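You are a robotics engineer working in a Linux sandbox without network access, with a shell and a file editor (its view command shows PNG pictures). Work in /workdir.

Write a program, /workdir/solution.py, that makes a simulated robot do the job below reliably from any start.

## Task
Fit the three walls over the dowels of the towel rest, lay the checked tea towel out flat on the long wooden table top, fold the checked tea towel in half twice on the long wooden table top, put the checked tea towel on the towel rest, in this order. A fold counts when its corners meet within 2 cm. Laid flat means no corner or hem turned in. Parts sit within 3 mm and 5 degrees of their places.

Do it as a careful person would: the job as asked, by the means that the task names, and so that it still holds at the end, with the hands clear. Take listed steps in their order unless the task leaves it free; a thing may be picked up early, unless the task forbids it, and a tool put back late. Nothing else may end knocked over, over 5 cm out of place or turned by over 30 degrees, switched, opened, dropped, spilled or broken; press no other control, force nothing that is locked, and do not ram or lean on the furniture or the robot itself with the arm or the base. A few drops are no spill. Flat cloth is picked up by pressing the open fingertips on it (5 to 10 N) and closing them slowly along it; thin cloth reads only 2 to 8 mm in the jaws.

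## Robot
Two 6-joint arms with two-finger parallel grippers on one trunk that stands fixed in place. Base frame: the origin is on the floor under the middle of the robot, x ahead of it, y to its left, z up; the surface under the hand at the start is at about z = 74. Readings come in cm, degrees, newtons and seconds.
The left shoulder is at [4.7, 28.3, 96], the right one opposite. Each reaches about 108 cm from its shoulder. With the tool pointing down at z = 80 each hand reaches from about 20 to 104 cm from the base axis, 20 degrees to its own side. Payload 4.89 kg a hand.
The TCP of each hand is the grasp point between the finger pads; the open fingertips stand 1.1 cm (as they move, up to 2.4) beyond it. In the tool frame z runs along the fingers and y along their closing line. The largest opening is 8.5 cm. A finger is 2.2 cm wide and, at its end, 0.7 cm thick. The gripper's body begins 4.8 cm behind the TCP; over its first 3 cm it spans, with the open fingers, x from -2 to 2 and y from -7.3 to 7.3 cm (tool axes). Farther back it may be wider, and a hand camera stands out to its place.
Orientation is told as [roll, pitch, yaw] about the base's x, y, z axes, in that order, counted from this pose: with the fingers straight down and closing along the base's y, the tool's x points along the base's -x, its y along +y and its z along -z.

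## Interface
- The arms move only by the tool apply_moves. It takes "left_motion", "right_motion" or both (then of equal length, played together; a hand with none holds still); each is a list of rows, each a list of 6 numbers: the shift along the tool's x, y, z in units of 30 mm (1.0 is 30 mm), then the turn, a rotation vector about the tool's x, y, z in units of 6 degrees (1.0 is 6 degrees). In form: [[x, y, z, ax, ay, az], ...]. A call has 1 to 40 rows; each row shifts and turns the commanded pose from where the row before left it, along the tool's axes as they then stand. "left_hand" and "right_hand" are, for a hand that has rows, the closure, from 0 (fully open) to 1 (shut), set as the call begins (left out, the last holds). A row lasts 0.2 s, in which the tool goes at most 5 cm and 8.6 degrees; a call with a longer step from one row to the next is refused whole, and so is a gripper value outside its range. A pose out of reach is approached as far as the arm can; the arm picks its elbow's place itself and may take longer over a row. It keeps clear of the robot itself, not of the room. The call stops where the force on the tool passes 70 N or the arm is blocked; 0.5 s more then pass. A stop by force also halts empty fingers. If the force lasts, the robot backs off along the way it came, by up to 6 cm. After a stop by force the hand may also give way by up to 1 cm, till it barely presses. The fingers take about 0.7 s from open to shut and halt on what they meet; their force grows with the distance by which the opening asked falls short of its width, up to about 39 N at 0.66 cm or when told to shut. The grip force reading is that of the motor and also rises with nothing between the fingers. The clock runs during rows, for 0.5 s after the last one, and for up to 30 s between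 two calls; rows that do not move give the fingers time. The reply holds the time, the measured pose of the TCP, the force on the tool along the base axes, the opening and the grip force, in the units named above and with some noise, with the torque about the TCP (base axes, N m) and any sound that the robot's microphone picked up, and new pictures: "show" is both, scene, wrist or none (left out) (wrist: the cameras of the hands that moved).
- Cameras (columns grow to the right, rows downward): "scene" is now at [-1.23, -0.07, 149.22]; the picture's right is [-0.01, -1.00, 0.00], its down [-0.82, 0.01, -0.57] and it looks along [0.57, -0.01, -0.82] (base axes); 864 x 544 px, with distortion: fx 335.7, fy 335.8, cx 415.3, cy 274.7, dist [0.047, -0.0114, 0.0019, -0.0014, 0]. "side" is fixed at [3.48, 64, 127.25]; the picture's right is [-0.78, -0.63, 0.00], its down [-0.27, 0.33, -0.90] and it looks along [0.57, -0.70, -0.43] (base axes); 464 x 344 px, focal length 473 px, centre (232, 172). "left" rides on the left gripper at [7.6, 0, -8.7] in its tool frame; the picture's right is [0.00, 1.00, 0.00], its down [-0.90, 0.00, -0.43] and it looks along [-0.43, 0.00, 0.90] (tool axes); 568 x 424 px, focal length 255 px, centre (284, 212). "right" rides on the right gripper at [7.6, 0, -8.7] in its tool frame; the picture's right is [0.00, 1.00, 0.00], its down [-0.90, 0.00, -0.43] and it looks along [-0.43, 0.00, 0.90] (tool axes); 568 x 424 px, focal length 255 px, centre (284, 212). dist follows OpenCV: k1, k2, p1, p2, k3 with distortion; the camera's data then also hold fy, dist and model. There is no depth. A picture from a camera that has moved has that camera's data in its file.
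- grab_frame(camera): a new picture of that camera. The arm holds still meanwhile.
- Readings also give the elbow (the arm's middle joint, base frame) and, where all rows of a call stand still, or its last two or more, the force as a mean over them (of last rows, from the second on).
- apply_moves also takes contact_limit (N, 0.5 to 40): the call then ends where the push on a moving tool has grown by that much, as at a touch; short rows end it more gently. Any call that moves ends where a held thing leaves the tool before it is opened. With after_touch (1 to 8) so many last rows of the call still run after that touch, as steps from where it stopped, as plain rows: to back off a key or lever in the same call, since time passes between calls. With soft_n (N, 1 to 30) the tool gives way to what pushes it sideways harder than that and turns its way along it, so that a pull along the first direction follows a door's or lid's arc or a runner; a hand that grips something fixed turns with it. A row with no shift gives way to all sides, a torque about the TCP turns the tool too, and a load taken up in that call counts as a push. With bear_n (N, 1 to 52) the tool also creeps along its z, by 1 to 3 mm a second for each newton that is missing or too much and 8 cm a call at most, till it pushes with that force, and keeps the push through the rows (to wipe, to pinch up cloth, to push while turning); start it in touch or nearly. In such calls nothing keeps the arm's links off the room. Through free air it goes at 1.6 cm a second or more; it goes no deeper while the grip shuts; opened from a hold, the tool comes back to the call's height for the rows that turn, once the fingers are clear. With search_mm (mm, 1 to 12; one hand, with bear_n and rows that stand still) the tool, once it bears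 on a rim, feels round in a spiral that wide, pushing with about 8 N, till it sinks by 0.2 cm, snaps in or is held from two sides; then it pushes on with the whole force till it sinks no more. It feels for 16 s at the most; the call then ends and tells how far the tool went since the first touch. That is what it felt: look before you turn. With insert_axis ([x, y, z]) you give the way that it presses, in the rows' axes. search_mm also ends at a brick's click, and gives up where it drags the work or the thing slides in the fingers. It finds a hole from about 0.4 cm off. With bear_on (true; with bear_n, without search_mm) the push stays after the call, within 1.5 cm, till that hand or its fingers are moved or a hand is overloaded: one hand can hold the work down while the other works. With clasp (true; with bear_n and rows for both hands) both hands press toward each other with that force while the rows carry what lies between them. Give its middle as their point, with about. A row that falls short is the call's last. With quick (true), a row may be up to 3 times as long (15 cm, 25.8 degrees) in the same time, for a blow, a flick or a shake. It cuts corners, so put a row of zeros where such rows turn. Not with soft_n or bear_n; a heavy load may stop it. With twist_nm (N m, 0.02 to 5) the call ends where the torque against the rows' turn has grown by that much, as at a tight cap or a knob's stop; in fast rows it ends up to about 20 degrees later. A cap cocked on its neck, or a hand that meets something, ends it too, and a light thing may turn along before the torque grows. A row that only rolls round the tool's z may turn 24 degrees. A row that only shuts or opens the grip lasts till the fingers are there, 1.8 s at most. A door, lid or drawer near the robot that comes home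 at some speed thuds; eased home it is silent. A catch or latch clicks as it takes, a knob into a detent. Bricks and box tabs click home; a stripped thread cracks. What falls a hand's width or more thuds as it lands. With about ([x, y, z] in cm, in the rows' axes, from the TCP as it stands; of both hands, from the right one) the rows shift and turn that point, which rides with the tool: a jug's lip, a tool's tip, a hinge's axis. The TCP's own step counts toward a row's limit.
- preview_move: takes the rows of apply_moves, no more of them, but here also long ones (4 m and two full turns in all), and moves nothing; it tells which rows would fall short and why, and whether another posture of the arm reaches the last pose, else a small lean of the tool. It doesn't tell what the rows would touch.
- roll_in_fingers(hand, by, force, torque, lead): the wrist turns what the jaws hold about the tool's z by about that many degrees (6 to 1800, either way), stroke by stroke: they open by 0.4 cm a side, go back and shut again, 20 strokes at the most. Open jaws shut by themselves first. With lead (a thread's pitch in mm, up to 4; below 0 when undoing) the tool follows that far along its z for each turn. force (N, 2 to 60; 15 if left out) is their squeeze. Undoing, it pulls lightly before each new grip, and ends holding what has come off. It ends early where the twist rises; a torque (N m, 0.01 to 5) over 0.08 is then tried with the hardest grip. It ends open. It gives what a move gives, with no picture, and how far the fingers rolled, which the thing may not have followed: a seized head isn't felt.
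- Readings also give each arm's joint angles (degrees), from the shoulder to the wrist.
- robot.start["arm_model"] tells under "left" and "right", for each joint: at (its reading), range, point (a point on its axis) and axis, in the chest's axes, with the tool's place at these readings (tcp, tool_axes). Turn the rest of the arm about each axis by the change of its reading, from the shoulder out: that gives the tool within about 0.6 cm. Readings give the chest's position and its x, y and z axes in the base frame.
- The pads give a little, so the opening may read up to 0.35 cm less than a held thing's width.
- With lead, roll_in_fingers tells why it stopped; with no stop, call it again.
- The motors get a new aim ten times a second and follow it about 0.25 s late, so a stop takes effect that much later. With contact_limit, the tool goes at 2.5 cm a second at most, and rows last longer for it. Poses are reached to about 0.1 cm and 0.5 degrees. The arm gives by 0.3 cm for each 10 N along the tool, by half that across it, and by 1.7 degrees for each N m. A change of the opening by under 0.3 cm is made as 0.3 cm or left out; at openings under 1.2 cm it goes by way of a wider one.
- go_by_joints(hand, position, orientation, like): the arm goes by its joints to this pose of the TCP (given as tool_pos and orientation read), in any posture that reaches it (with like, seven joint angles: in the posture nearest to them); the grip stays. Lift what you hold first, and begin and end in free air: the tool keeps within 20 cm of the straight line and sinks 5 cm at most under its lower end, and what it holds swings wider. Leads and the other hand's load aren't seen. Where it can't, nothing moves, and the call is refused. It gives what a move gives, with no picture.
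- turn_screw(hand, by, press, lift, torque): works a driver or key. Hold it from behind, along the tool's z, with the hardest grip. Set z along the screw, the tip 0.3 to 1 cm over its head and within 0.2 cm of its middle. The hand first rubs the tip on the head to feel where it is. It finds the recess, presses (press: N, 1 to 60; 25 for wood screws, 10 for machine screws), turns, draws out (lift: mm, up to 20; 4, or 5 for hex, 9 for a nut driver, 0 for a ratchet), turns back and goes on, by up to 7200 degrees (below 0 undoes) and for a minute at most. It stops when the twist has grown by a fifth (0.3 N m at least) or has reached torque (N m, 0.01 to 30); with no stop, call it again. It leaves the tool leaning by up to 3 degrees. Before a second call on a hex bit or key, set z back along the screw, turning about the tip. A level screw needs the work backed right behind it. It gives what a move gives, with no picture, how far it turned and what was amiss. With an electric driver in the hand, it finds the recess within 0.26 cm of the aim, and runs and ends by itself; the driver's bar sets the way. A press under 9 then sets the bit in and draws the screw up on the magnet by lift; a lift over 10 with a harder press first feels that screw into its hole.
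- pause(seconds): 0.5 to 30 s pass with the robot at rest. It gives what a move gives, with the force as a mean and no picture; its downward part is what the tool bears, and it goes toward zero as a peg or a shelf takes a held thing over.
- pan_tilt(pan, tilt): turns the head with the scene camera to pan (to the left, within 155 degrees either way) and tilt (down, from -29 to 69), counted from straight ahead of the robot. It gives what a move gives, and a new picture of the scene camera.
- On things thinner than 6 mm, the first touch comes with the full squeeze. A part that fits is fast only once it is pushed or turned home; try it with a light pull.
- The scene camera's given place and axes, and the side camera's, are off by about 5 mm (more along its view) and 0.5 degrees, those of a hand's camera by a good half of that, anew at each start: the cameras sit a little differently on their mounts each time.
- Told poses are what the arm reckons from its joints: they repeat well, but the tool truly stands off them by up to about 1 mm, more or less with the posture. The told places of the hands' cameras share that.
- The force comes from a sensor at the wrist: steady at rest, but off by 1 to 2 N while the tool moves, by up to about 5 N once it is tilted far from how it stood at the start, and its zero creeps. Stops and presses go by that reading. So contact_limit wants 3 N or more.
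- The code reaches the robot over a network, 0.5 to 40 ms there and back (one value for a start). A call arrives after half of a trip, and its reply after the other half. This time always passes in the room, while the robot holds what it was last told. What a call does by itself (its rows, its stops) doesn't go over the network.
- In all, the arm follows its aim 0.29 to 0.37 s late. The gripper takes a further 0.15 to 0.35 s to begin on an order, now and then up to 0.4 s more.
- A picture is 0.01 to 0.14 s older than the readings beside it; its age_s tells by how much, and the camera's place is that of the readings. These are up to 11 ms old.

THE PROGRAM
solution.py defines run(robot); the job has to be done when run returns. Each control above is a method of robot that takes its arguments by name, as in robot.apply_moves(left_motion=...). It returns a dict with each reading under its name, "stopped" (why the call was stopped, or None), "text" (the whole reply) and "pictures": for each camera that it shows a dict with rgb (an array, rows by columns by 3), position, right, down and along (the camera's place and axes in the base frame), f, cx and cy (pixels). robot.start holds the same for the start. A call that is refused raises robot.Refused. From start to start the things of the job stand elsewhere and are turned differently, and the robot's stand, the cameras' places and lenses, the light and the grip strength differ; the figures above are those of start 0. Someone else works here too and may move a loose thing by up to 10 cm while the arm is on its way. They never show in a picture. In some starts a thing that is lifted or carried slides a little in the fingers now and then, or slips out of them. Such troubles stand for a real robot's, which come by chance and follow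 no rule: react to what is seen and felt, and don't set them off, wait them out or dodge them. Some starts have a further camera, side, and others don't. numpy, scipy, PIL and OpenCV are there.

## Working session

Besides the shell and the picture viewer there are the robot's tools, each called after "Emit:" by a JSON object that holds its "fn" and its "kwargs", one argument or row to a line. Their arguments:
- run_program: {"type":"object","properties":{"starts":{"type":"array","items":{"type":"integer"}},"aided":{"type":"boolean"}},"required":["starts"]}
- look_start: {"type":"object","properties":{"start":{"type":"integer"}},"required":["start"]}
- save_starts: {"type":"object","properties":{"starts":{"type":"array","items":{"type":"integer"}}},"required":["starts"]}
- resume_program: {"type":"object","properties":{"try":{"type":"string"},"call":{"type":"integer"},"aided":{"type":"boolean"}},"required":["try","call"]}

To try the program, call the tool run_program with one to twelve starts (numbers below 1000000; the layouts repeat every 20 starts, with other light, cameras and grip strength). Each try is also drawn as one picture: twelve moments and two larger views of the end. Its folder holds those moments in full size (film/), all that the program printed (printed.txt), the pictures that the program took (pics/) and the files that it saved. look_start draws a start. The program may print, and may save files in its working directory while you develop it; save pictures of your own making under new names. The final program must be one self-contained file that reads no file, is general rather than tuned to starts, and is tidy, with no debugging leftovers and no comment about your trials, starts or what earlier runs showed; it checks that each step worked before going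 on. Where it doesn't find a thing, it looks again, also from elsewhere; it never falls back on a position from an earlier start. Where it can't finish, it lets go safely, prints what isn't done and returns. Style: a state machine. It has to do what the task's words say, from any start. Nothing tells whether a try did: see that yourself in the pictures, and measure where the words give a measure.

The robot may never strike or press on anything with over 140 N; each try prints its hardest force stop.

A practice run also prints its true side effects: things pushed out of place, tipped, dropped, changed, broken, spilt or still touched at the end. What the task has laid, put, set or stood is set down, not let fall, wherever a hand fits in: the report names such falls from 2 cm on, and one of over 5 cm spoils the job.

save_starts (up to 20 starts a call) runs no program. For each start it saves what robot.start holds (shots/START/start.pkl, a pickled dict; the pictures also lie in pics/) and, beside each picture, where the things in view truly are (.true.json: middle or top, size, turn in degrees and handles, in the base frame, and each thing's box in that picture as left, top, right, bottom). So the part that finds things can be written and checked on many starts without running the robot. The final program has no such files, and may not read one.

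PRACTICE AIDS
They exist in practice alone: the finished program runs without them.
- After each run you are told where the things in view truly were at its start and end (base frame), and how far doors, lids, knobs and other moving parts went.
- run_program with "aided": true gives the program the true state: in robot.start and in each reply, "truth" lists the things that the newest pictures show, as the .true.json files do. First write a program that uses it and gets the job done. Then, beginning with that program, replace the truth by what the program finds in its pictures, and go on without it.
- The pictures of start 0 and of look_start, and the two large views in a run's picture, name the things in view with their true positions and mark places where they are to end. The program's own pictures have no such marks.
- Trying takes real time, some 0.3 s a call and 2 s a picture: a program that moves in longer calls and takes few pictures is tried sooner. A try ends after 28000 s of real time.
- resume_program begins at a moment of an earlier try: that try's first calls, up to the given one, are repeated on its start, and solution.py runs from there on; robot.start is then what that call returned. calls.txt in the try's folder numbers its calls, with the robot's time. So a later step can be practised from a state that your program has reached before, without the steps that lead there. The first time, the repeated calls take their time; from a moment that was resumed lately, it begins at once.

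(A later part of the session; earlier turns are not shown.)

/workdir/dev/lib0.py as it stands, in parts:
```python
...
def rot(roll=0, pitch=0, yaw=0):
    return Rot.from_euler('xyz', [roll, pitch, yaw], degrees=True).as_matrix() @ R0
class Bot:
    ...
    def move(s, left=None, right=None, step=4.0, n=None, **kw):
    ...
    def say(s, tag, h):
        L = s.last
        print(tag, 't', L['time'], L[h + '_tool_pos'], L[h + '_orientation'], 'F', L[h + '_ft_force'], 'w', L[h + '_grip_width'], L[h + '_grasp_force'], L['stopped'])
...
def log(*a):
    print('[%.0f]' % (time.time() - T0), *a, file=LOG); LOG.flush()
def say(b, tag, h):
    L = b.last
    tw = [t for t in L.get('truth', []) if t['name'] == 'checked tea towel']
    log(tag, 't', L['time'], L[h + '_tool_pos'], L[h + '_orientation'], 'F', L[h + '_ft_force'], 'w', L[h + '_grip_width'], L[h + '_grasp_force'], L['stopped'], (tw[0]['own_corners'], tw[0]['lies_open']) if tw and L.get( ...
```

```bash
cd /workdir; ls runs; for d in runs/*/; do [ -f $d/log.txt ] && echo $d && cat $d/log.txt; done
```

```text
002_start0
003_start0
003_start1
003_start2
runs/003_start0/
[0] start 1798340133.500801
[4] look t 2.1 [66.21, 27.01, 92.0] [0.2, 25.5, 0.0] F [-0.2, 1.4, 0.2] w 8.51 0.1 None ([[62.2, 36.5, 76.3], [50.5, 26.9, 75.8], [50.6, 21.5, 77.7], [67.2, 25.4, 74.1]], 0.21)
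[6] over t 4.6 [61.79, 35.56, 84.0] [0.0, 0.3, 67.1] F [-0.4, 0.6, 0.2] w 3.87 0.0 None 
[9] down t 5.9 [61.85, 35.55, 76.61] [-0.1, -0.4, 67.5] F [-0.1, 0.4, 0.9] w 3.87 0.1 None ([[62.2, 36.4, 76.3], [50.5, 26.9, 75.8], [50.6, 21.5, 77.8], [67.3, 25.3, 74.1]], 0.21)
[17] shut t 8.2 [61.83, 35.55, 76.58] [-0.1, -0.4, 67.5] F [0.0, 0.3, 1.1] w 0.15 39.2 None 
[32] up t 12.2 [59.04, 22.27, 134.96] [-0.1, 0.2, -0.1] F [0.2, 0.2, -0.4] w 0.15 39.0 None ([[60.0, 22.3, 134.1], [63.3, 19.7, 90.8], [49.8, 20.4, 82.1], [55.1, 22.4, 108.6]], 0.1)
[38] still t 13.9 [59.06, 22.25, 134.96] [0.0, 0.0, -0.1] F [0.0, 0.2, -0.2] w 0.15 38.8 None ([[60.0, 22.3, 134.1], [60.3, 20.1, 90.4], [50.6, 20.9, 81.9], [53.8, 23.6, 108.6]], 0.11)
[44] a t 16.0 [43.97, 13.06, 127.12] [0.0, 0.0, -0.1] F [-0.3, -0.3, 0.1] w 0.15 38.7 None 
[64] laid t 21.5 [79.01, 49.71, 77.75] [-0.1, 0.0, -0.1] F [-0.4, 0.2, 0.4] w 0.15 39.0 None ([[80.0, 49.7, 76.9], [56.0, 21.6, 74.1], [35.4, 22.2, 74.1], [63.2, 38.9, 74.1]], 0.47)
[69] open t 23.7 [79.0, 49.7, 77.71] [0.0, 0.0, -0.1] F [0.0, -0.1, 0.7] w 4.25 0.1 None 
[72] a t 25.2 [78.98, 50.02, 89.97] [0.0, 0.0, -0.1] F [0.0, 0.1, 0.3] w 4.25 0.1 None 
[76] look t 27.4 [74.18, 32.07, 112.11] [0.0, 25.2, -0.1] F [-0.5, 2.1, -0.4] w 8.51 0.1 None ([[80.5, 50.0, 75.0], [56.0, 21.6, 74.1], [35.4, 22.2, 74.1], [63.2, 38.8, 74.1]], 0.47)
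[79] look t 28.6 [75.07, 32.17, 111.96] [-0.1, 25.4, -0.1] F [-0.1, 2.0, 0.0] w 8.51 0.0 None ([[80.5, 50.0, 75.0], [56.0, 21.6, 74.1], [35.4, 22.2, 74.1], [63.2, 38.8, 74.1]], 0.47)
[82] still t 31.2 [75.08, 32.18, 111.94] [-0.1, 25.5, -0.1] F [0.0, 2.2, -0.2] w 8.51 0.0 None 
runs/003_start1/
[0] start 1798340136.4754896
[3] look t 1.9 [56.99, 15.85, 92.03] [0.0, 25.3, -0.2] F [1.2, 0.9, 0.2] w 8.53 0.0 None ([[47.9, 25.1, 76.9], [43.0, 11.6, 74.1], [45.2, 6.5, 75.9], [58.1, 23.8, 74.1]], 0.23)
[7] over t 4.7 [48.0, 24.08, 84.01] [-0.1, -0.1, -83.1] F [0.3, -0.1, 0.3] w 3.8 0.0 None 
[13] down t 5.9 [48.0, 24.08, 76.66] [-0.1, 0.0, -83.0] F [-1.5, 0.1, 5.1] w 3.8 0.0 None ([[48.0, 26.1, 75.4], [43.0, 11.6, 74.1], [45.1, 6.5, 75.6], [57.5, 24.0, 74.1]], 0.24)
[28] shut t 11.5 [48.04, 24.1, 76.76] [0.0, 0.0, -82.9] F [0.8, -0.8, 6.5] w 0.6 11.2 None 
[44] up t 15.2 [48.99, 16.99, 134.74] [0.2, 0.3, -0.4] F [-0.1, -0.2, -0.8] w 0.2 21.7 None ([[52.1, 14.1, 119.4], [59.0, 17.8, 94.8], [47.5, 16.2, 95.0], [48.0, 19.3, 120.9]], 0.12)
[50] still t 16.8 [49.03, 16.97, 134.72] [0.2, 0.3, -0.5] F [-0.3, -0.1, -0.5] w 0.2 21.8 None ([[52.3, 14.0, 119.4], [56.6, 18.4, 94.5], [47.8, 15.8, 95.0], [48.1, 19.2, 120.9]], 0.11)
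[58] a t 18.8 [34.08, 7.84, 127.0] [-0.2, -0.1, 0.5] F [0.2, -0.3, -0.5] w 0.2 21.2 None 
[82] laid t 24.3 [69.24, 45.01, 78.19] [0.0, -0.4, -0.1] F [-0.8, -0.8, 1.1] w 0.2 21.5 None ([[65.2, 32.9, 75.4], [52.3, 18.3, 74.1], [42.5, 23.9, 74.1], [60.7, 43.9, 75.6]], 0.43)
[86] open t 25.7 [69.26, 45.03, 78.15] [0.0, -0.4, -0.1] F [-0.6, -0.7, 0.5] w 4.2 0.0 None 
[88] a t 26.9 [69.04, 44.98, 89.96] [0.1, 0.1, -0.1] F [-0.4, -0.4, -0.1] w 4.2 0.0 None 
[92] look t 29.1 [64.07, 26.99, 112.1] [0.0, 25.5, -0.2] F [1.1, 1.3, 0.2] w 8.53 0.0 None ([[65.2, 33.0, 75.4], [52.3, 18.3, 74.1], [42.5, 23.9, 74.1], [60.4, 44.0, 74.9]], 0.44)
[94] look t 30.1 [67.96, 27.05, 111.9] [0.0, 25.7, 0.3] F [1.1, 1.6, 0.1] w 8.53 0.0 None ([[65.2, 33.0, 75.4], [52.3, 18.3, 74.1], [42.5, 23.9, 74.1], [60.4, 44.0, 74.9]], 0.44)
[96] still t 32.8 [67.94, 27.05, 111.93] [0.0, 25.7, 0.3] F [1.0, 1.3, 0.1] w 8.53 0.1 None 
runs/003_start2/
[0] start 1798340137.391938
[3] look t 1.9 [53.36, 15.3, 92.04] [-0.3, 25.5, -0.1] F [1.0, 0.2, 0.6] w 8.53 0.0 None ([[41.1, 25.2, 75.4], [42.3, 8.3, 74.1], [43.6, 5.3, 74.4], [50.9, 24.5, 74.1]], 0.27)
[6] over t 4.4 [41.58, 24.3, 84.0] [0.2, 0.0, -66.7] F [0.9, 0.0, 0.4] w 3.8 0.1 None 
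[9] down t 5.7 [41.41, 24.32, 76.61] [0.0, 0.3, -66.6] F [0.4, 0.4, 0.6] w 3.8 0.0 None ([[41.2, 24.8, 75.9], [42.3, 8.3, 74.1], [43.6, 5.4, 74.4], [51.0, 24.7, 74.1]], 0.27)
[23] shut t 11.3 [41.44, 24.32, 76.59] [0.1, 0.2, -66.6] F [0.5, 0.0, 2.9] w 0.23 8.4 None 
[42] up t 15.2 [54.21, 12.15, 134.89] [-0.3, 0.2, 0.1] F [0.2, 0.0, -0.2] w 0.23 8.3 None ([[54.0, 12.2, 134.1], [57.7, 7.1, 91.1], [55.1, 16.8, 92.4], [52.1, 12.5, 123.8]], 0.1)
[47] still t 16.9 [54.19, 12.15, 134.88] [-0.3, 0.2, 0.0] F [0.0, 0.0, -0.5] w 0.23 8.6 None ([[54.0, 12.2, 134.1], [57.7, 8.3, 91.0], [53.9, 15.7, 92.4], [51.9, 12.4, 123.9]], 0.09)
[54] a t 19.1 [39.03, 2.98, 126.97] [0.2, -0.2, 0.0] F [0.1, 0.3, -0.4] w 0.23 8.0 None 
[74] laid t 24.5 [73.77, 40.08, 77.91] [0.0, 0.1, 0.0] F [-0.2, -0.5, 0.4] w 0.23 8.1 None ([[73.6, 40.1, 77.1], [49.0, 13.1, 74.3], [50.0, 17.1, 74.1], [67.7, 38.0, 76.0]], 0.29)
[79] open t 26.1 [73.78, 40.1, 77.89] [0.0, 0.1, 0.0] F [0.2, -0.2, -0.2] w 4.24 0.0 None 
[83] a t 27.5 [73.98, 39.95, 89.98] [0.0, 0.1, 0.0] F [0.0, -0.3, -0.2] w 4.24 0.0 None 
[87] look t 29.8 [69.09, 22.02, 112.06] [0.0, 25.3, -0.1] F [-0.1, 1.1, 0.3] w 8.53 0.1 None ([[74.6, 40.1, 77.3], [48.9, 13.2, 74.2], [50.0, 17.1, 74.1], [67.4, 38.0, 75.8]], 0.3)
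[90] look t 31.0 [72.99, 22.04, 111.98] [0.0, 25.7, 0.4] F [0.2, 0.8, 0.6] w 8.53 0.0 None ([[74.6, 40.1, 77.3], [48.9, 13.2, 74.2], [50.0, 17.1, 74.1], [67.4, 38.0, 75.8]], 0.3)
[92] still t 33.7 [72.96, 22.04, 111.99] [0.0, 25.8, 0.4] F [0.7, 0.9, 0.8] w 8.53 0.1 None 
```

```bash
cd /workdir; ls runs/003_start0/pics | grep png | tr '\n' ' '; cat > dev/mont.py <<'EOF'
import sys,cv2,numpy as np
# usage: mont.py out cols width files...
def mont(out, cols, w, files, label=True):
    ims=[]
    for f in files:
        im=cv2.imread(f) if isinstance(f,str) else f
        if im is None: im=np.zeros((424,568,3),np.uint8)
        im=cv2.resize(im,(w,int(im.shape[0]*w/im.shape[1])),interpolation=cv2.INTER_AREA if w<im.shape[1] else cv2.INTER_CUBIC)
        if label and isinstance(f,str):
            p=f.split('/'); t=(p[1].replace('start','s')+' ' if len(p)>2 else '')+p[-1][:-4]
            cv2.putText(im,t,(3,12),0,0.42,(0,0,0),3); cv2.putText(im,t,(3,12),0,0.42,(0,255,255),1)
        ims.append(im)
    rows=[]
    for i in range(0,len(ims),cols):
        r=ims[i:i+cols]; h=max(x.shape[0] for x in r)
        r=[np.pad(x,((0,h-x.shape[0]),(0,0),(0,0))) for x in r]+[np.zeros((h,w,3),np.uint8)]*(cols-len(r))
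        rows.append(np.hstack(r))
    cv2.imwrite(out,np.vstack(rows))
if __name__=='__main__':
    mont(sys.argv[1],int(sys.argv[2]),int(sys.argv[3]),sys.argv[4:])
EOF
for s in 0 1 2; do ls runs/003_start$s/pics/*left.png | tr '\n' ' '; echo; done
```

```text
000_left.png 000_right.png 000_scene.png 000_side.png 001_left.png 001_right.png 003_left.png 006_left.png 006_scene.png 007_left.png 007_scene.png 008_side.png 010_left.png 010_scene.png 013_left.png 013_scene.png 014_left.png 014_scene.png runs/003_start0/pics/000_left.png runs/003_start0/pics/001_left.png runs/003_start0/pics/003_left.png runs/003_start0/pics/006_left.png runs/003_start0/pics/007_left.png runs/003_start0/pics/010_left.png runs/003_start0/pics/013_left.png runs/003_start0/pics/014_left.png 
runs/003_start1/pics/000_left.png runs/003_start1/pics/001_left.png runs/003_start1/pics/003_left.png runs/003_start1/pics/007_left.png runs/003_start1/pics/008_left.png runs/003_start1/pics/011_left.png runs/003_start1/pics/014_left.png runs/003_start1/pics/015_left.png 
runs/003_start2/pics/000_left.png runs/003_start2/pics/001_left.png runs/003_start2/pics/003_left.png runs/003_start2/pics/007_left.png runs/003_start2/pics/008_left.png runs/003_start2/pics/011_left.png runs/003_start2/pics/014_left.png runs/003_start2/pics/015_left.png 
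```

```bash
cd /workdir; a=runs/003_start0/pics; b=runs/003_start1/pics; c=runs/003_start2/pics; python3 dev/mont.py v/a.png 3 568 $a/001_left.png $b/001_left.png $c/001_left.png $a/007_scene.png $b/008_scene.png $c/008_scene.png $a/013_left.png $b/014_left.png $c/014_left.png
```

```text
(no output)
```

View /workdir/v/a.png

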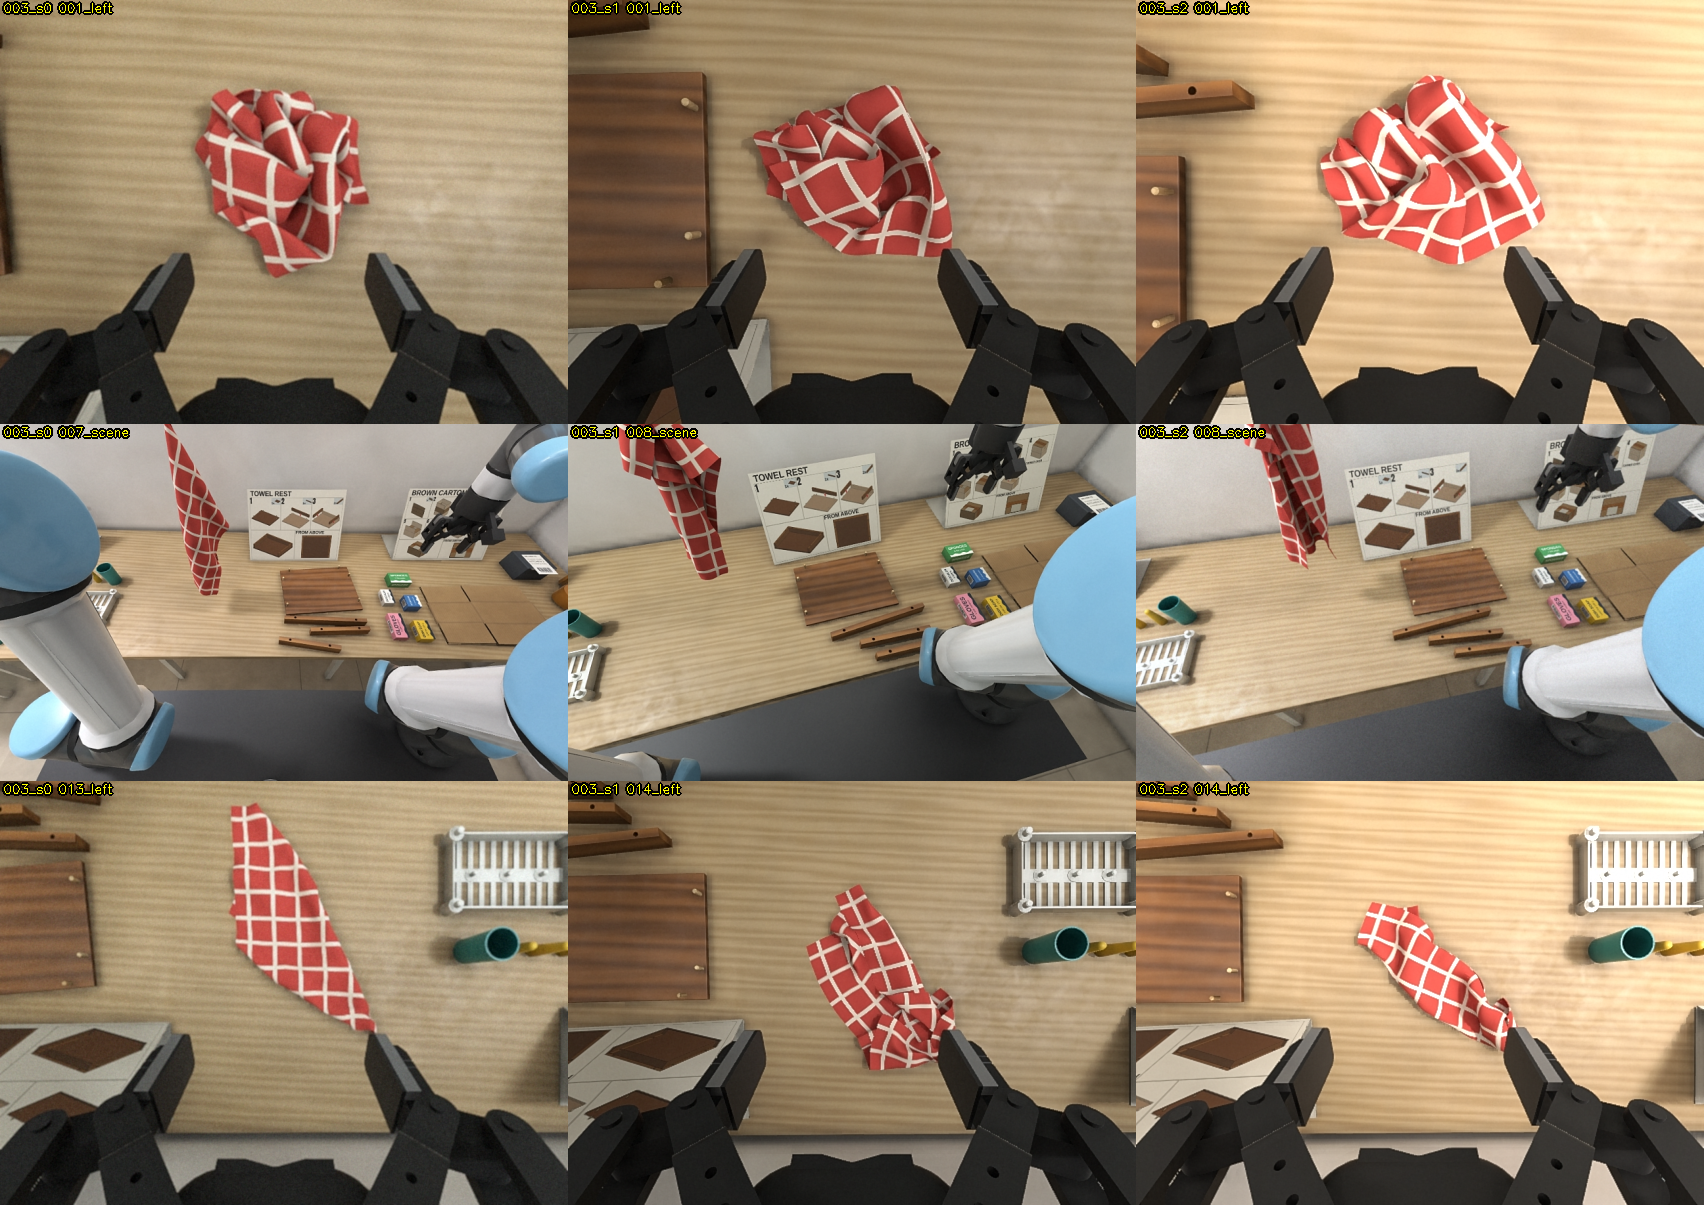

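```bash
cd /workdir
python3 -c "
import json,pickle,numpy as np
from scipy.spatial.transform import Rotation as Rot
R0=np.diag([-1.,1,-1])
for s in range(20):
    st=pickle.load(open(f'shots/{s}/start.pkl','rb'))
    t={x['name']+('T' if 'top' in x else ''):x for x in json.load(open(f'shots/{s}/pics/000_scene.true.json'))['things']}
    tab=t['long wooden table topT']['top']; r=t['towel rest']; lf=t['towel rest leaflet']
    o=''
    for h in ['left','right']:
        c=st['pictures'][h]; R=Rot.from_euler('xyz',st[h+'_orientation'],degrees=True).as_matrix()@R0
        o+=' %s f%s %s %s %s %s'%(h[0],c['f'],c['cx'],c.get('dist'),np.round(R.T@(c['position']-np.array(st[h+'_tool_pos'])),2),np.round(R.T@c['along'],3))
    c=st['pictures']['scene']
    print(s,tab[:2],'rest',r['centre'][:2],r['yaw'],'leaf',lf['centre'][:2],lf['yaw'],'gap %.1f'%(lf['centre'][0]-9.65-r['centre'][0]-12),o if s<4 else '', c['f'],c.get('model'), [st['pictures'][h]['f'] for h in ['left','right']])
"
```

```text
0 [64.0, 10.0] rest [59.5, -20.5] -85.0 leaf [86.9, -10.6] -89.0 gap 5.8  l f255.0 284.0 None [ 7.66  0.01 -8.52] [-0.432 -0.     0.902] r f255.0 284.0 None [ 7.54  0.05 -8.72] [-0.431  0.     0.902] 335.7 radial [255.0, 255.0]
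1 [54.0, 5.0] rest [50.6, -16.2] -89.0 leaf [76.7, -14.4] -87.0 gap 4.4  l f255.0 284.0 None [ 7.63  0.   -8.53] [-0.43  -0.001  0.903] r f255.0 284.0 None [ 7.7  -0.04 -8.69] [-0.429 -0.001  0.903] 398.1 radial [255.0, 255.0]
2 [59.0, 0.0] rest [56.3, -27.2] -90.0 leaf [81.9, -19.2] -88.0 gap 4.0  l f255.0 284.0 None [ 7.65  0.07 -8.53] [-0.428 -0.002  0.904] r f255.0 284.0 None [ 7.54 -0.   -8.71] [-0.429 -0.002  0.903] 415.3 radial [255.0, 255.0]
3 [64.0, 5.0] rest [60.5, -26.1] -96.0 leaf [86.4, -16.8] -93.0 gap 4.2  l f255.0 284.0 None [ 7.66  0.02 -8.49] [-0.431 -0.     0.903] r f255.0 284.0 None [ 7.55  0.04 -8.69] [-0.431  0.     0.902] 350.0 radial [255.0, 255.0]
4 [64.0, 5.0] rest [60.0, -18.6] -95.0 leaf [86.1, -18.6] -87.0 gap 4.4  384.2 radial [255.0, 255.0]
5 [64.0, 5.0] rest [59.7, -26.4] -95.0 leaf [86.3, -12.0] -88.0 gap 4.9  446.1 radial [255.0, 255.0]
6 [69.0, -10.0] rest [63.9, -26.7] 89.0 leaf [88.5, -17.5] -90.0 gap 2.9  396.0 radial [255.0, 255.0]
7 [69.0, 5.0] rest [64.4, -20.6] -94.0 leaf [91.1, -15.2] -91.0 gap 5.0  330.0 radial [255.0, 255.0]
8 [69.0, -5.0] rest [64.6, -29.1] -96.0 leaf [89.7, -16.8] -89.0 gap 3.5  397.0 radial [255.0, 255.0]
9 [64.0, 5.0] rest [61.6, -28.4] -86.0 leaf [86.6, -19.4] -90.0 gap 3.3  438.7 radial [255.0, 255.0]Traceback (most recent call last):
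  File "<string>", line 8, in <module>
    tab=t['long wooden table topT']['top']; r=t['towel rest']; lf=t['towel rest leaflet']
                                                                  ~^^^^^^^^^^^^^^^^^^^^^^
KeyError: 'towel rest leaflet'
```

```bash
cd /workdir; cat > dev/e3.py <<'EOF'
def camat(p, yaw):
    R = rot(0, 25.5, yaw)
    return (np.array(p) - R @ np.array([7.6, 0, -8.7]), R)
def run(robot):
    b = Bot(robot)
    log('start', time.time())
    tr = robot.start['truth']
    rest = [t for t in tr if t['name'] == 'towel rest'][0]; c = rest['centre']
    walls = [t for t in tr if 'wall' in t['name']]
    views = []
    def go(tag, pose, **kw):
        r = b.move(right=pose, **kw); say(b, tag, 'right')
        p = robot.grab_frame(camera='right')['pictures']['right']
        views.append((tag, {k: v for k, v in r.items() if k != 'pictures'}, p))
    b.move(left=((50, 45, 110), rot()))
    go('survey', camat((70, -24, 132), 0))
    go('mid', camat((c[0] + 5, c[1], 120), 0))
    go('rest0', camat((c[0] + 8, c[1], 108), 0))
    go('rest90', camat((c[0] - 5, c[1] + 12, 112), 90))
    go('rest-90', camat((c[0] - 5, c[1] - 12, 112), -90))
    for w in walls:
        yaw = (w['yaw'] + 180) % 180 - 180
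        go('hover', ((w['centre'][0], w['centre'][1], 90), rot(0, 0, yaw)))
    pickle.dump((tr, views), open('views.pkl', 'wb'))
EOF
cat dev/lib0.py dev/e3.py > solution.py
```

```text
(no output)
```

Emit:
{"fn": "run_program", "kwargs": {
  "starts": [0,1,6,10,13,16,19,29],
  "aided": true
}}

```text
start 0: the program ran to its end; ended at 20 s after 17 calls; force stops 0; side effects: none; picture: runs/004_start0/film.png
truly, at the start (base frame, cm): towel rest middle [59.5, -20.5, 75.5], turned -85.0 degrees; long wall middle [42.9, -20.7, 75.8], turned -92.0 degrees; short wall middle [38.6, -25.6, 75.8], turned -88.0 degrees; short wall middle [32.8, -13.7, 75.8], turned -99.0 degrees; checked tea towel middle [58.2, 27.0, 76.5], its own corners [[62.2, 36.5, 76.3], [50.5, 26.9, 75.8], [50.6, 21.5, 77.7], [67.2, 25.4, 74.1]], 21% lying open; long wooden table top top [64.0, 10.0, 74.0], turned 90.0 degrees; towel rest top [58.6, -20.6, 75.2], turned -85.0 degrees; sponge box middle [64.0, -55.5, 75.8], turned -90.0 degrees; descaler box middle [54.5, -48.0, 75.4], turned 0.0 degrees; scourer box middle [51.5, -56.5, 75.9], turned 0.0 degrees; towel rest leaflet middle [86.9, -10.6, 87.3], turned -89.0 degrees; glove box middle [41.0, -48.0, 75.3], turned 0.0 degrees; dish soap box middle [39.0, -56.5, 75.5], turned 0.0 degrees; brown carton left top flap middle [57.0, -73.0, 74.9], turned to 0.0 degrees (shut 90.0, open 0.0)
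truly, at the end (base frame, cm): towel rest middle [59.5, -20.5, 75.5], turned -85.0 degrees; long wall middle [42.9, -20.7, 75.8], turned -92.0 degrees; short wall middle [38.6, -25.6, 75.8], turned -88.0 degrees; short wall middle [32.8, -13.7, 75.8], turned -99.0 degrees; checked tea towel middle [58.2, 27.0, 76.5], its own corners [[62.2, 36.5, 76.3], [50.5, 26.9, 75.8], [50.6, 21.5, 77.7], [67.2, 25.4, 74.1]], 21% lying open; long wooden table top top [64.0, 10.0, 74.0], turned 90.0 degrees; towel rest top [58.6, -20.6, 75.2], turned -85.0 degrees; glove box middle [41.0, -48.0, 75.3], turned 0.0 degrees; cutlery cup middle [63.5, 67.5, 78.3], turned -90.0 degrees; descaler box middle [54.5, -48.0, 75.4], turned 0.0 degrees
truly, parts that move: brown carton left top flap turns from 90 (shut) to 0 (open) degrees: 0 at the start, 0 to 0 on the way, 0 at the end

start 1: the program ran to its end; ended at 19 s after 17 calls; force stops 0; side effects: none; picture: runs/004_start1/film.png
truly, at the start (base frame, cm): towel rest middle [50.6, -16.2, 75.5], turned -89.0 degrees; long wall middle [33.7, -23.0, 75.8], turned -84.0 degrees; short wall middle [27.5, -26.2, 75.8], turned -91.0 degrees; short wall middle [22.8, -29.7, 75.8], turned -90.0 degrees; checked tea towel middle [49.0, 15.9, 76.1], its own corners [[47.9, 25.1, 76.9], [43.0, 11.6, 74.1], [45.2, 6.5, 75.9], [58.1, 23.8, 74.1]], 23% lying open; long wooden table top top [54.0, 5.0, 74.0], turned 90.0 degrees; towel rest top [49.7, -16.2, 75.2], turned -89.0 degrees; towel rest leaflet middle [76.7, -14.4, 87.3], turned -87.0 degrees; descaler box middle [44.5, -53.0, 75.4], turned 0.0 degrees
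truly, at the end (base frame, cm): towel rest middle [50.6, -16.2, 75.5], turned -89.0 degrees; long wall middle [33.7, -23.0, 75.8], turned -84.0 degrees; short wall middle [27.5, -26.2, 75.8], turned -91.0 degrees; short wall middle [22.8, -29.7, 75.8], turned -90.0 degrees; checked tea towel middle [49.0, 15.9, 76.1], its own corners [[47.9, 25.1, 76.9], [43.0, 11.6, 74.1], [45.2, 6.5, 75.9], [58.1, 23.8, 74.1]], 23% lying open; long wooden table top top [54.0, 5.0, 74.0], turned 90.0 degrees; towel rest top [49.7, -16.2, 75.2], turned -89.0 degrees; glove box middle [31.0, -53.0, 75.3], turned 0.0 degrees; descaler box middle [44.5, -53.0, 75.4], turned 0.0 degrees; dish soap box middle [29.0, -61.5, 75.5], turned 0.0 degrees; cutlery cup middle [53.5, 62.5, 78.3], turned -90.0 degrees; scourer box middle [41.5, -61.5, 75.9], turned 0.0 degrees; drying peg middle [53.5, 69.4, 77.4], turned -90.0 degrees; glass tier middle [39.0, 69.8, 76.1], turned -90.0 degrees; drying peg middle [53.5, 75.2, 77.4], turned -90.0 degrees

start 6: the program ran to its end; ended at 17 s after 17 calls; force stops 0; side effects: none; picture: runs/004_start6/film.png
truly, at the start (base frame, cm): towel rest middle [63.9, -26.7, 75.5], turned 89.0 degrees; long wall middle [47.6, -37.2, 75.8], turned -88.0 degrees; short wall middle [43.0, -41.1, 75.8], turned -88.0 degrees; short wall middle [38.4, -35.5, 75.8], turned -85.0 degrees; checked tea towel middle [67.5, 4.6, 76.2], its own corners [[68.3, 15.1, 76.2], [57.4, 0.4, 74.1], [62.6, -2.1, 76.3], [78.1, 10.3, 74.1]], 27% lying open; long wooden table top top [69.0, -10.0, 74.0], turned 90.0 degrees; towel rest top [64.8, -26.7, 75.2], turned 89.0 degrees; descaler box middle [59.5, -68.0, 75.4], turned 0.0 degrees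; towel rest leaflet middle [88.5, -17.5, 87.3], turned -90.0 degrees; glove box middle [46.0, -68.0, 75.3], turned 0.0 degrees; sponge box middle [69.0, -75.5, 75.8], turned -90.0 degrees; scourer box middle [56.5, -76.5, 75.9], turned 0.0 degrees
truly, at the end (base frame, cm): towel rest middle [63.9, -26.7, 75.5], turned 89.0 degrees; long wall middle [47.6, -37.2, 75.8], turned -88.0 degrees; short wall middle [43.0, -41.1, 75.8], turned -88.0 degrees; short wall middle [38.4, -35.5, 75.8], turned -85.0 degrees; checked tea towel middle [67.5, 4.6, 76.2], its own corners [[68.3, 15.1, 76.2], [57.4, 0.4, 74.1], [62.6, -2.1, 76.3], [78.1, 10.3, 74.1]], 27% lying open; long wooden table top top [69.0, -10.0, 74.0], turned 90.0 degrees; towel rest top [64.8, -26.7, 75.2], turned 89.0 degrees; towel rest leaflet middle [88.5, -17.5, 87.3], turned -90.0 degrees; glass tier middle [54.0, 54.8, 76.1], turned -90.0 degrees; cutlery cup middle [68.5, 47.5, 78.3], turned -90.0 degrees; drying peg middle [68.5, 54.4, 77.4], turned -90.0 degrees; drying peg middle [68.5, 60.2, 77.4], turned -90.0 degrees; drying peg middle [68.5, 66.0, 77.4], turned -90.0 degrees

start 10: the program ran to its end; ended at 16 s after 17 calls; force stops 0; side effects: none; picture: runs/004_start10/film.png
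truly, at the start (base frame, cm): towel rest middle [80.9, -15.0, 75.5], turned 84.0 degrees; long wall middle [62.3, -25.8, 75.8], turned -90.0 degrees; short wall middle [58.5, -27.5, 75.8], turned -89.0 degrees; short wall middle [52.4, -21.6, 75.8], turned -91.0 degrees; checked tea towel middle [73.9, 22.5, 76.0], its own corners [[74.0, 32.3, 76.0], [69.5, 17.6, 74.1], [70.0, 14.9, 77.4], [84.1, 29.0, 74.1]], 23% lying open; long wooden table top top [84.0, 5.0, 74.0], turned 90.0 degrees; towel rest top [81.8, -15.1, 75.2], turned 84.0 degrees; glove box middle [61.0, -53.0, 75.3], turned 0.0 degrees
truly, at the end (base frame, cm): towel rest middle [80.9, -15.0, 75.5], turned 84.0 degrees; long wall middle [62.3, -25.8, 75.8], turned -90.0 degrees; short wall middle [58.5, -27.5, 75.8], turned -89.0 degrees; short wall middle [52.4, -21.6, 75.8], turned -91.0 degrees; checked tea towel middle [73.9, 22.5, 76.0], its own corners [[74.0, 32.3, 76.0], [69.5, 17.6, 74.1], [70.0, 14.9, 77.4], [84.1, 29.0, 74.1]], 23% lying open; long wooden table top top [84.0, 5.0, 74.0], turned 90.0 degrees; towel rest top [81.8, -15.1, 75.2], turned 84.0 degrees; glove box middle [61.0, -53.0, 75.3], turned 0.0 degrees; descaler box middle [74.5, -53.0, 75.4], turned 0.0 degrees; dish soap box middle [59.0, -61.5, 75.5], turned 0.0 degrees

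start 13: the program ran to its end; ended at 19 s after 17 calls; force stops 0; side effects: none; picture: runs/004_start13/film.png
truly, at the start (base frame, cm): towel rest middle [70.6, -21.3, 75.5], turned -91.0 degrees; long wall middle [53.7, -29.6, 75.8], turned 93.0 degrees; short wall middle [47.0, -26.0, 75.8], turned -92.0 degrees; short wall middle [41.9, -21.4, 75.8], turned -87.0 degrees; checked tea towel middle [70.8, 25.4, 76.2], its own corners [[69.4, 35.5, 75.1], [63.4, 18.5, 74.4], [68.0, 18.6, 77.5], [78.7, 29.9, 74.1]], 24% lying open; long wooden table top top [74.0, 5.0, 74.0], turned 90.0 degrees; towel rest top [69.7, -21.3, 75.2], turned -91.0 degrees; descaler box middle [64.5, -53.0, 75.4], turned 0.0 degrees; glove box middle [51.0, -53.0, 75.3], turned 0.0 degrees; scourer box middle [61.5, -61.5, 75.9], turned 0.0 degrees; sponge box middle [74.0, -60.5, 75.8], turned -90.0 degrees; dish soap box middle [49.0, -61.5, 75.5], turned 0.0 degrees
truly, at the end (base frame, cm): towel rest middle [70.6, -21.3, 75.5], turned -91.0 degrees; long wall middle [53.7, -29.6, 75.8], turned 93.0 degrees; short wall middle [47.0, -26.0, 75.8], turned -92.0 degrees; short wall middle [41.9, -21.4, 75.8], turned -87.0 degrees; checked tea towel middle [70.8, 25.4, 76.2], its own corners [[69.4, 35.5, 75.1], [63.4, 18.5, 74.4], [68.0, 18.6, 77.5], [78.7, 29.9, 74.1]], 24% lying open; long wooden table top top [74.0, 5.0, 74.0], turned 90.0 degrees; towel rest top [69.7, -21.3, 75.2], turned -91.0 degrees; glove box middle [51.0, -53.0, 75.3], turned 0.0 degrees; descaler box middle [64.5, -53.0, 75.4], turned 0.0 degrees; dish soap box middle [49.0, -61.5, 75.5], turned 0.0 degrees; cutlery cup middle [73.5, 62.5, 78.3], turned -90.0 degrees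; glass tier middle [59.0, 69.8, 76.1], turned -90.0 degrees

start 16: the program ran to its end; ended at 21 s after 17 calls; force stops 0; side effects: none; picture: runs/004_start16/film.png
truly, at the start (base frame, cm): towel rest middle [49.7, -23.6, 75.5], turned 85.0 degrees; long wall middle [33.7, -31.9, 75.8], turned -92.0 degrees; short wall middle [28.9, -32.8, 75.8], turned -87.0 degrees; short wall middle [23.3, -25.8, 75.8], turned 88.0 degrees; checked tea towel middle [53.7, 13.5, 76.4], its own corners [[56.1, 23.5, 76.2], [44.6, 13.2, 74.3], [46.9, 8.5, 78.7], [65.7, 12.0, 74.1]], 24% lying open; long wooden table top top [54.0, -5.0, 74.0], turned 90.0 degrees; towel rest top [50.6, -23.7, 75.2], turned 85.0 degrees; towel rest leaflet middle [76.2, -30.2, 87.3], turned -86.0 degrees; sponge box middle [54.0, -70.5, 75.8], turned -90.0 degrees; descaler box middle [44.5, -63.0, 75.4], turned 0.0 degrees; scourer box middle [41.5, -71.5, 75.9], turned 0.0 degrees; glove box middle [31.0, -63.0, 75.3], turned 0.0 degrees
truly, at the end (base frame, cm): towel rest middle [49.7, -23.6, 75.5], turned 85.0 degrees; long wall middle [33.7, -31.9, 75.8], turned -92.0 degrees; short wall middle [28.9, -32.8, 75.8], turned -87.0 degrees; short wall middle [23.3, -25.8, 75.8], turned 88.0 degrees; checked tea towel middle [53.7, 13.5, 76.4], its own corners [[56.1, 23.5, 76.2], [44.6, 13.2, 74.3], [46.9, 8.5, 78.7], [65.7, 12.0, 74.1]], 24% lying open; long wooden table top top [54.0, -5.0, 74.0], turned 90.0 degrees; towel rest top [50.6, -23.7, 75.2], turned 85.0 degrees; cutlery cup middle [53.5, 52.5, 78.3], turned -90.0 degrees; drying peg middle [53.5, 59.4, 77.4], turned -90.0 degrees; drying peg middle [53.5, 65.2, 77.4], turned -90.0 degrees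; glass tier middle [39.0, 59.8, 76.1], turned -90.0 degrees; glove box middle [31.0, -63.0, 75.3], turned 0.0 degrees; drying peg middle [53.5, 71.0, 77.4], turned -90.0 degrees

start 19: the program ran to its end; ended at 17 s after 17 calls; force stops 0; side effects: none; picture: runs/004_start19/film.png
truly, at the start (base frame, cm): towel rest middle [59.2, -17.7, 75.5], turned 91.0 degrees; long wall middle [42.9, -21.3, 75.8], turned -93.0 degrees; short wall middle [38.8, -23.5, 75.8], turned -90.0 degrees; short wall middle [35.4, -23.5, 75.8], turned 90.0 degrees; checked tea towel middle [53.3, 22.9, 76.3], its own corners [[52.3, 33.4, 74.1], [47.5, 18.3, 74.1], [47.9, 16.4, 76.5], [63.2, 26.9, 74.1]], 27% lying open; long wooden table top top [64.0, 5.0, 74.0], turned 90.0 degrees; towel rest top [60.1, -17.7, 75.2], turned 91.0 degrees; descaler box middle [54.5, -53.0, 75.4], turned 0.0 degrees; sponge box middle [64.0, -60.5, 75.8], turned -90.0 degrees; towel rest leaflet middle [85.5, -20.7, 87.3], turned -93.0 degrees; scourer box middle [51.5, -61.5, 75.9], turned 0.0 degrees; glove box middle [41.0, -53.0, 75.3], turned 0.0 degrees
truly, at the end (base frame, cm): towel rest middle [59.2, -17.7, 75.5], turned 91.0 degrees; long wall middle [42.9, -21.3, 75.8], turned -93.0 degrees; short wall middle [38.8, -23.5, 75.8], turned -90.0 degrees; short wall middle [35.4, -23.5, 75.8], turned 90.0 degrees; checked tea towel middle [53.3, 22.9, 76.3], its own corners [[52.3, 33.4, 74.1], [47.5, 18.3, 74.1], [47.9, 16.4, 76.5], [63.2, 26.9, 74.1]], 27% lying open; long wooden table top top [64.0, 5.0, 74.0], turned 90.0 degrees; towel rest top [60.1, -17.7, 75.2], turned 91.0 degrees; towel rest leaflet middle [85.5, -20.7, 87.3], turned -93.0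 degrees; cutlery cup middle [63.5, 62.5, 78.3], turned -90.0 degrees; descaler box middle [54.5, -53.0, 75.4], turned 0.0 degrees; glass tier middle [49.0, 69.8, 76.1], turned -90.0 degrees; drying peg middle [63.5, 69.4, 77.4], turned -90.0 degrees; glove box middle [41.0, -53.0, 75.3], turned 0.0 degrees

start 29: the program ran to its end; ended at 16 s after 17 calls; force stops 0; side effects: none; picture: runs/004_start29/film.png
truly, at the start (base frame, cm): towel rest middle [61.6, -28.4, 75.5], turned -86.0 degrees; long wall middle [44.8, -16.1, 75.8], turned 87.0 degrees; short wall middle [39.5, -36.7, 75.8], turned -94.0 degrees; short wall middle [34.0, -24.7, 75.8], turned -98.0 degrees; checked tea towel middle [58.9, 22.0, 76.2], its own corners [[57.3, 31.8, 77.1], [54.3, 16.3, 74.1], [55.1, 14.3, 76.7], [67.6, 27.5, 74.1]], 24% lying open; long wooden table top top [64.0, 5.0, 74.0], turned 90.0 degrees; towel rest top [60.7, -28.5, 75.2], turned -86.0 degrees; descaler box middle [54.5, -53.0, 75.4], turned 0.0 degrees; sponge box middle [64.0, -60.5, 75.8], turned -90.0 degrees; scourer box middle [51.5, -61.5, 75.9], turned 0.0 degrees; glove box middle [41.0, -53.0, 75.3], turned 0.0 degrees; towel rest leaflet middle [86.6, -19.4, 87.3], turned -90.0 degrees; dish soap box middle [39.0, -61.5, 75.5], turned 0.0 degrees
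truly, at the end (base frame, cm): towel rest middle [61.6, -28.4, 75.5], turned -86.0 degrees; long wall middle [44.8, -16.1, 75.8], turned 87.0 degrees; short wall middle [39.5, -36.7, 75.8], turned -94.0 degrees; short wall middle [34.0, -24.7, 75.8], turned -98.0 degrees; checked tea towel middle [58.9, 22.0, 76.2], its own corners [[57.3, 31.8, 77.1], [54.3, 16.3, 74.1], [55.1, 14.3, 76.7], [67.6, 27.5, 74.1]], 24% lying open; long wooden table top top [64.0, 5.0, 74.0], turned 90.0 degrees; towel rest top [60.7, -28.5, 75.2], turned -86.0 degrees; towel rest leaflet middle [86.6, -19.4, 87.3], turned -90.0 degrees; descaler box middle [54.5, -53.0, 75.4], turned 0.0 degrees; cutlery cup middle [63.5, 62.5, 78.3], turned -90.0 degrees; glove box middle [41.0, -53.0, 75.3], turned 0.0 degrees; sponge box middle [64.0, -60.5, 75.8], turned -90.0 degrees; scourer box middle [51.5, -61.5, 75.9], turned 0.0 degrees; glass tier middle [49.0, 69.8, 76.1], turned -90.0 degrees; drying peg middle [63.5, 69.4, 77.4], turned -90.0 degrees
```

```bash
cd /workdir; for d in runs/004*/; do head -1 $d/log.txt; tail -3 $d/log.txt | cut -c1-120; done
```

```text
[0] start 1798340480.700504
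[23] hover t 17.5 [42.93, -20.69, 89.94] [0.1, -0.1, -92.2] F [0.2, -0.5, 0.4] w 8.51 0.1 None 
[25] hover t 18.6 [38.63, -25.61, 90.04] [0.3, 0.2, -87.7] F [0.6, 0.5, 0.0] w 8.51 0.1 None 
[28] hover t 20.1 [32.78, -13.73, 89.95] [0.0, -0.4, -99.1] F [0.5, 0.3, 0.6] w 8.51 0.1 None 
[0] start 1798340446.031549
[23] hover t 17.3 [33.71, -23.07, 89.98] [0.3, -0.1, -83.9] F [-0.1, -0.5, 0.1] w 8.53 0.1 None 
[25] hover t 18.4 [27.52, -26.19, 89.96] [-0.1, 0.1, -90.8] F [-0.1, 0.0, 0.0] w 8.53 0.1 None 
[27] hover t 19.4 [22.99, -29.53, 90.0] [0.2, -0.1, -90.2] F [0.2, -0.4, -0.4] w 8.53 0.0 None 
[0] start 1798340439.650213
[18] hover t 13.1 [62.34, -25.87, 89.96] [0.4, 0.2, -90.0] F [0.0, -0.1, 0.3] w 8.52 0.1 None 
[21] hover t 14.3 [58.49, -27.49, 90.01] [-0.3, -0.4, -88.9] F [0.3, 0.2, -0.2] w 8.52 0.0 None 
[23] hover t 15.6 [52.42, -21.57, 90.0] [0.0, -0.1, -91.0] F [0.6, -0.1, -0.1] w 8.52 0.1 None 
[0] start 1798340436.782319
[24] hover t 17.2 [53.67, -29.67, 90.04] [-0.1, -0.2, -86.9] F [0.6, 0.1, 0.3] w 8.53 0.1 None 
[25] hover t 18.3 [47.02, -25.92, 89.99] [0.0, 0.2, -92.0] F [1.2, 0.3, 0.3] w 8.53 0.0 None 
[27] hover t 19.3 [41.9, -21.4, 90.04] [0.0, -0.2, -87.1] F [-0.1, -0.1, 0.2] w 8.53 0.0 None 
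[0] start 1798340430.3028042
[25] hover t 18.6 [33.63, -31.99, 90.08] [0.0, -0.2, -91.9] F [1.1, 0.2, 0.5] w 8.52 0.0 None 
[27] hover t 19.7 [28.93, -32.74, 89.97] [-0.1, 0.2, -87.1] F [0.7, 0.6, 0.3] w 8.52 0.0 None 
[29] hover t 20.9 [23.2, -25.84, 90.07] [0.1, -0.4, -91.7] F [1.0, 0.1, -0.1] w 8.52 0.0 None 
[0] start 1798340484.8257234
[20] hover t 14.8 [54.09, -18.74, 100.72] [0.1, 25.8, -172.9] F [-1.1, -0.9, -0.7] w 8.53 0.1 None 
[22] hover t 15.7 [53.9, -18.66, 100.65] [0.1, 25.8, -173.0] F [-1.0, -0.2, 0.6] w 8.53 0.2 None 
[24] hover t 16.6 [53.8, -18.55, 100.63] [0.0, 25.3, -172.5] F [-0.4, -0.7, 0.6] w 8.53 0.1 None 
[0] start 1798340439.9445477
[20] hover t 14.6 [56.5, -27.67, 100.86] [0.1, 25.7, 176.8] F [0.1, -0.7, -1.4] w 8.51 0.0 None 
[22] hover t 15.5 [56.4, -27.58, 100.75] [0.0, 25.7, 176.8] F [0.5, -0.7, -1.8] w 8.51 0.1 None 
[24] hover t 16.4 [56.28, -27.49, 100.68] [0.5, 25.3, 177.4] F [0.6, -0.9, -1.5] w 8.51 0.0 None 
[0] start 1798340435.414527
[22] hover t 15.3 [58.79, -26.36, 100.81] [-0.3, 25.6, 178.1] F [-0.1, 0.8, -0.5] w 8.51 0.0 None 
[23] hover t 16.3 [58.69, -26.32, 100.72] [-0.3, 25.6, 178.1] F [-0.1, 1.1, 0.3] w 8.51 0.0 None 
[25] hover t 17.2 [58.64, -26.21, 100.64] [0.3, 25.5, 178.3] F [-0.6, 0.9, 0.3] w 8.51 0.1 None 
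```

```bash
cd /workdir
python3 -c "
import pickle,sys,cv2
sys.path.insert(0,'dev')
from mont import mont
ims=[]
for s in [16,10]:
    tr,v=pickle.load(open(f'runs/004_start{s}/views.pkl','rb'))
    ims+=[v[i][2]['rgb'][...,::-1].copy() for i in [0,2,3]]
tr,v=pickle.load(open(f'runs/004_start1/views.pkl','rb'))
ims+=[v[i][2]['rgb'][...,::-1].copy() for i in [5,6,7]]
mont('v/a.png',3,568,ims)
"
```

```text
(no output)
```

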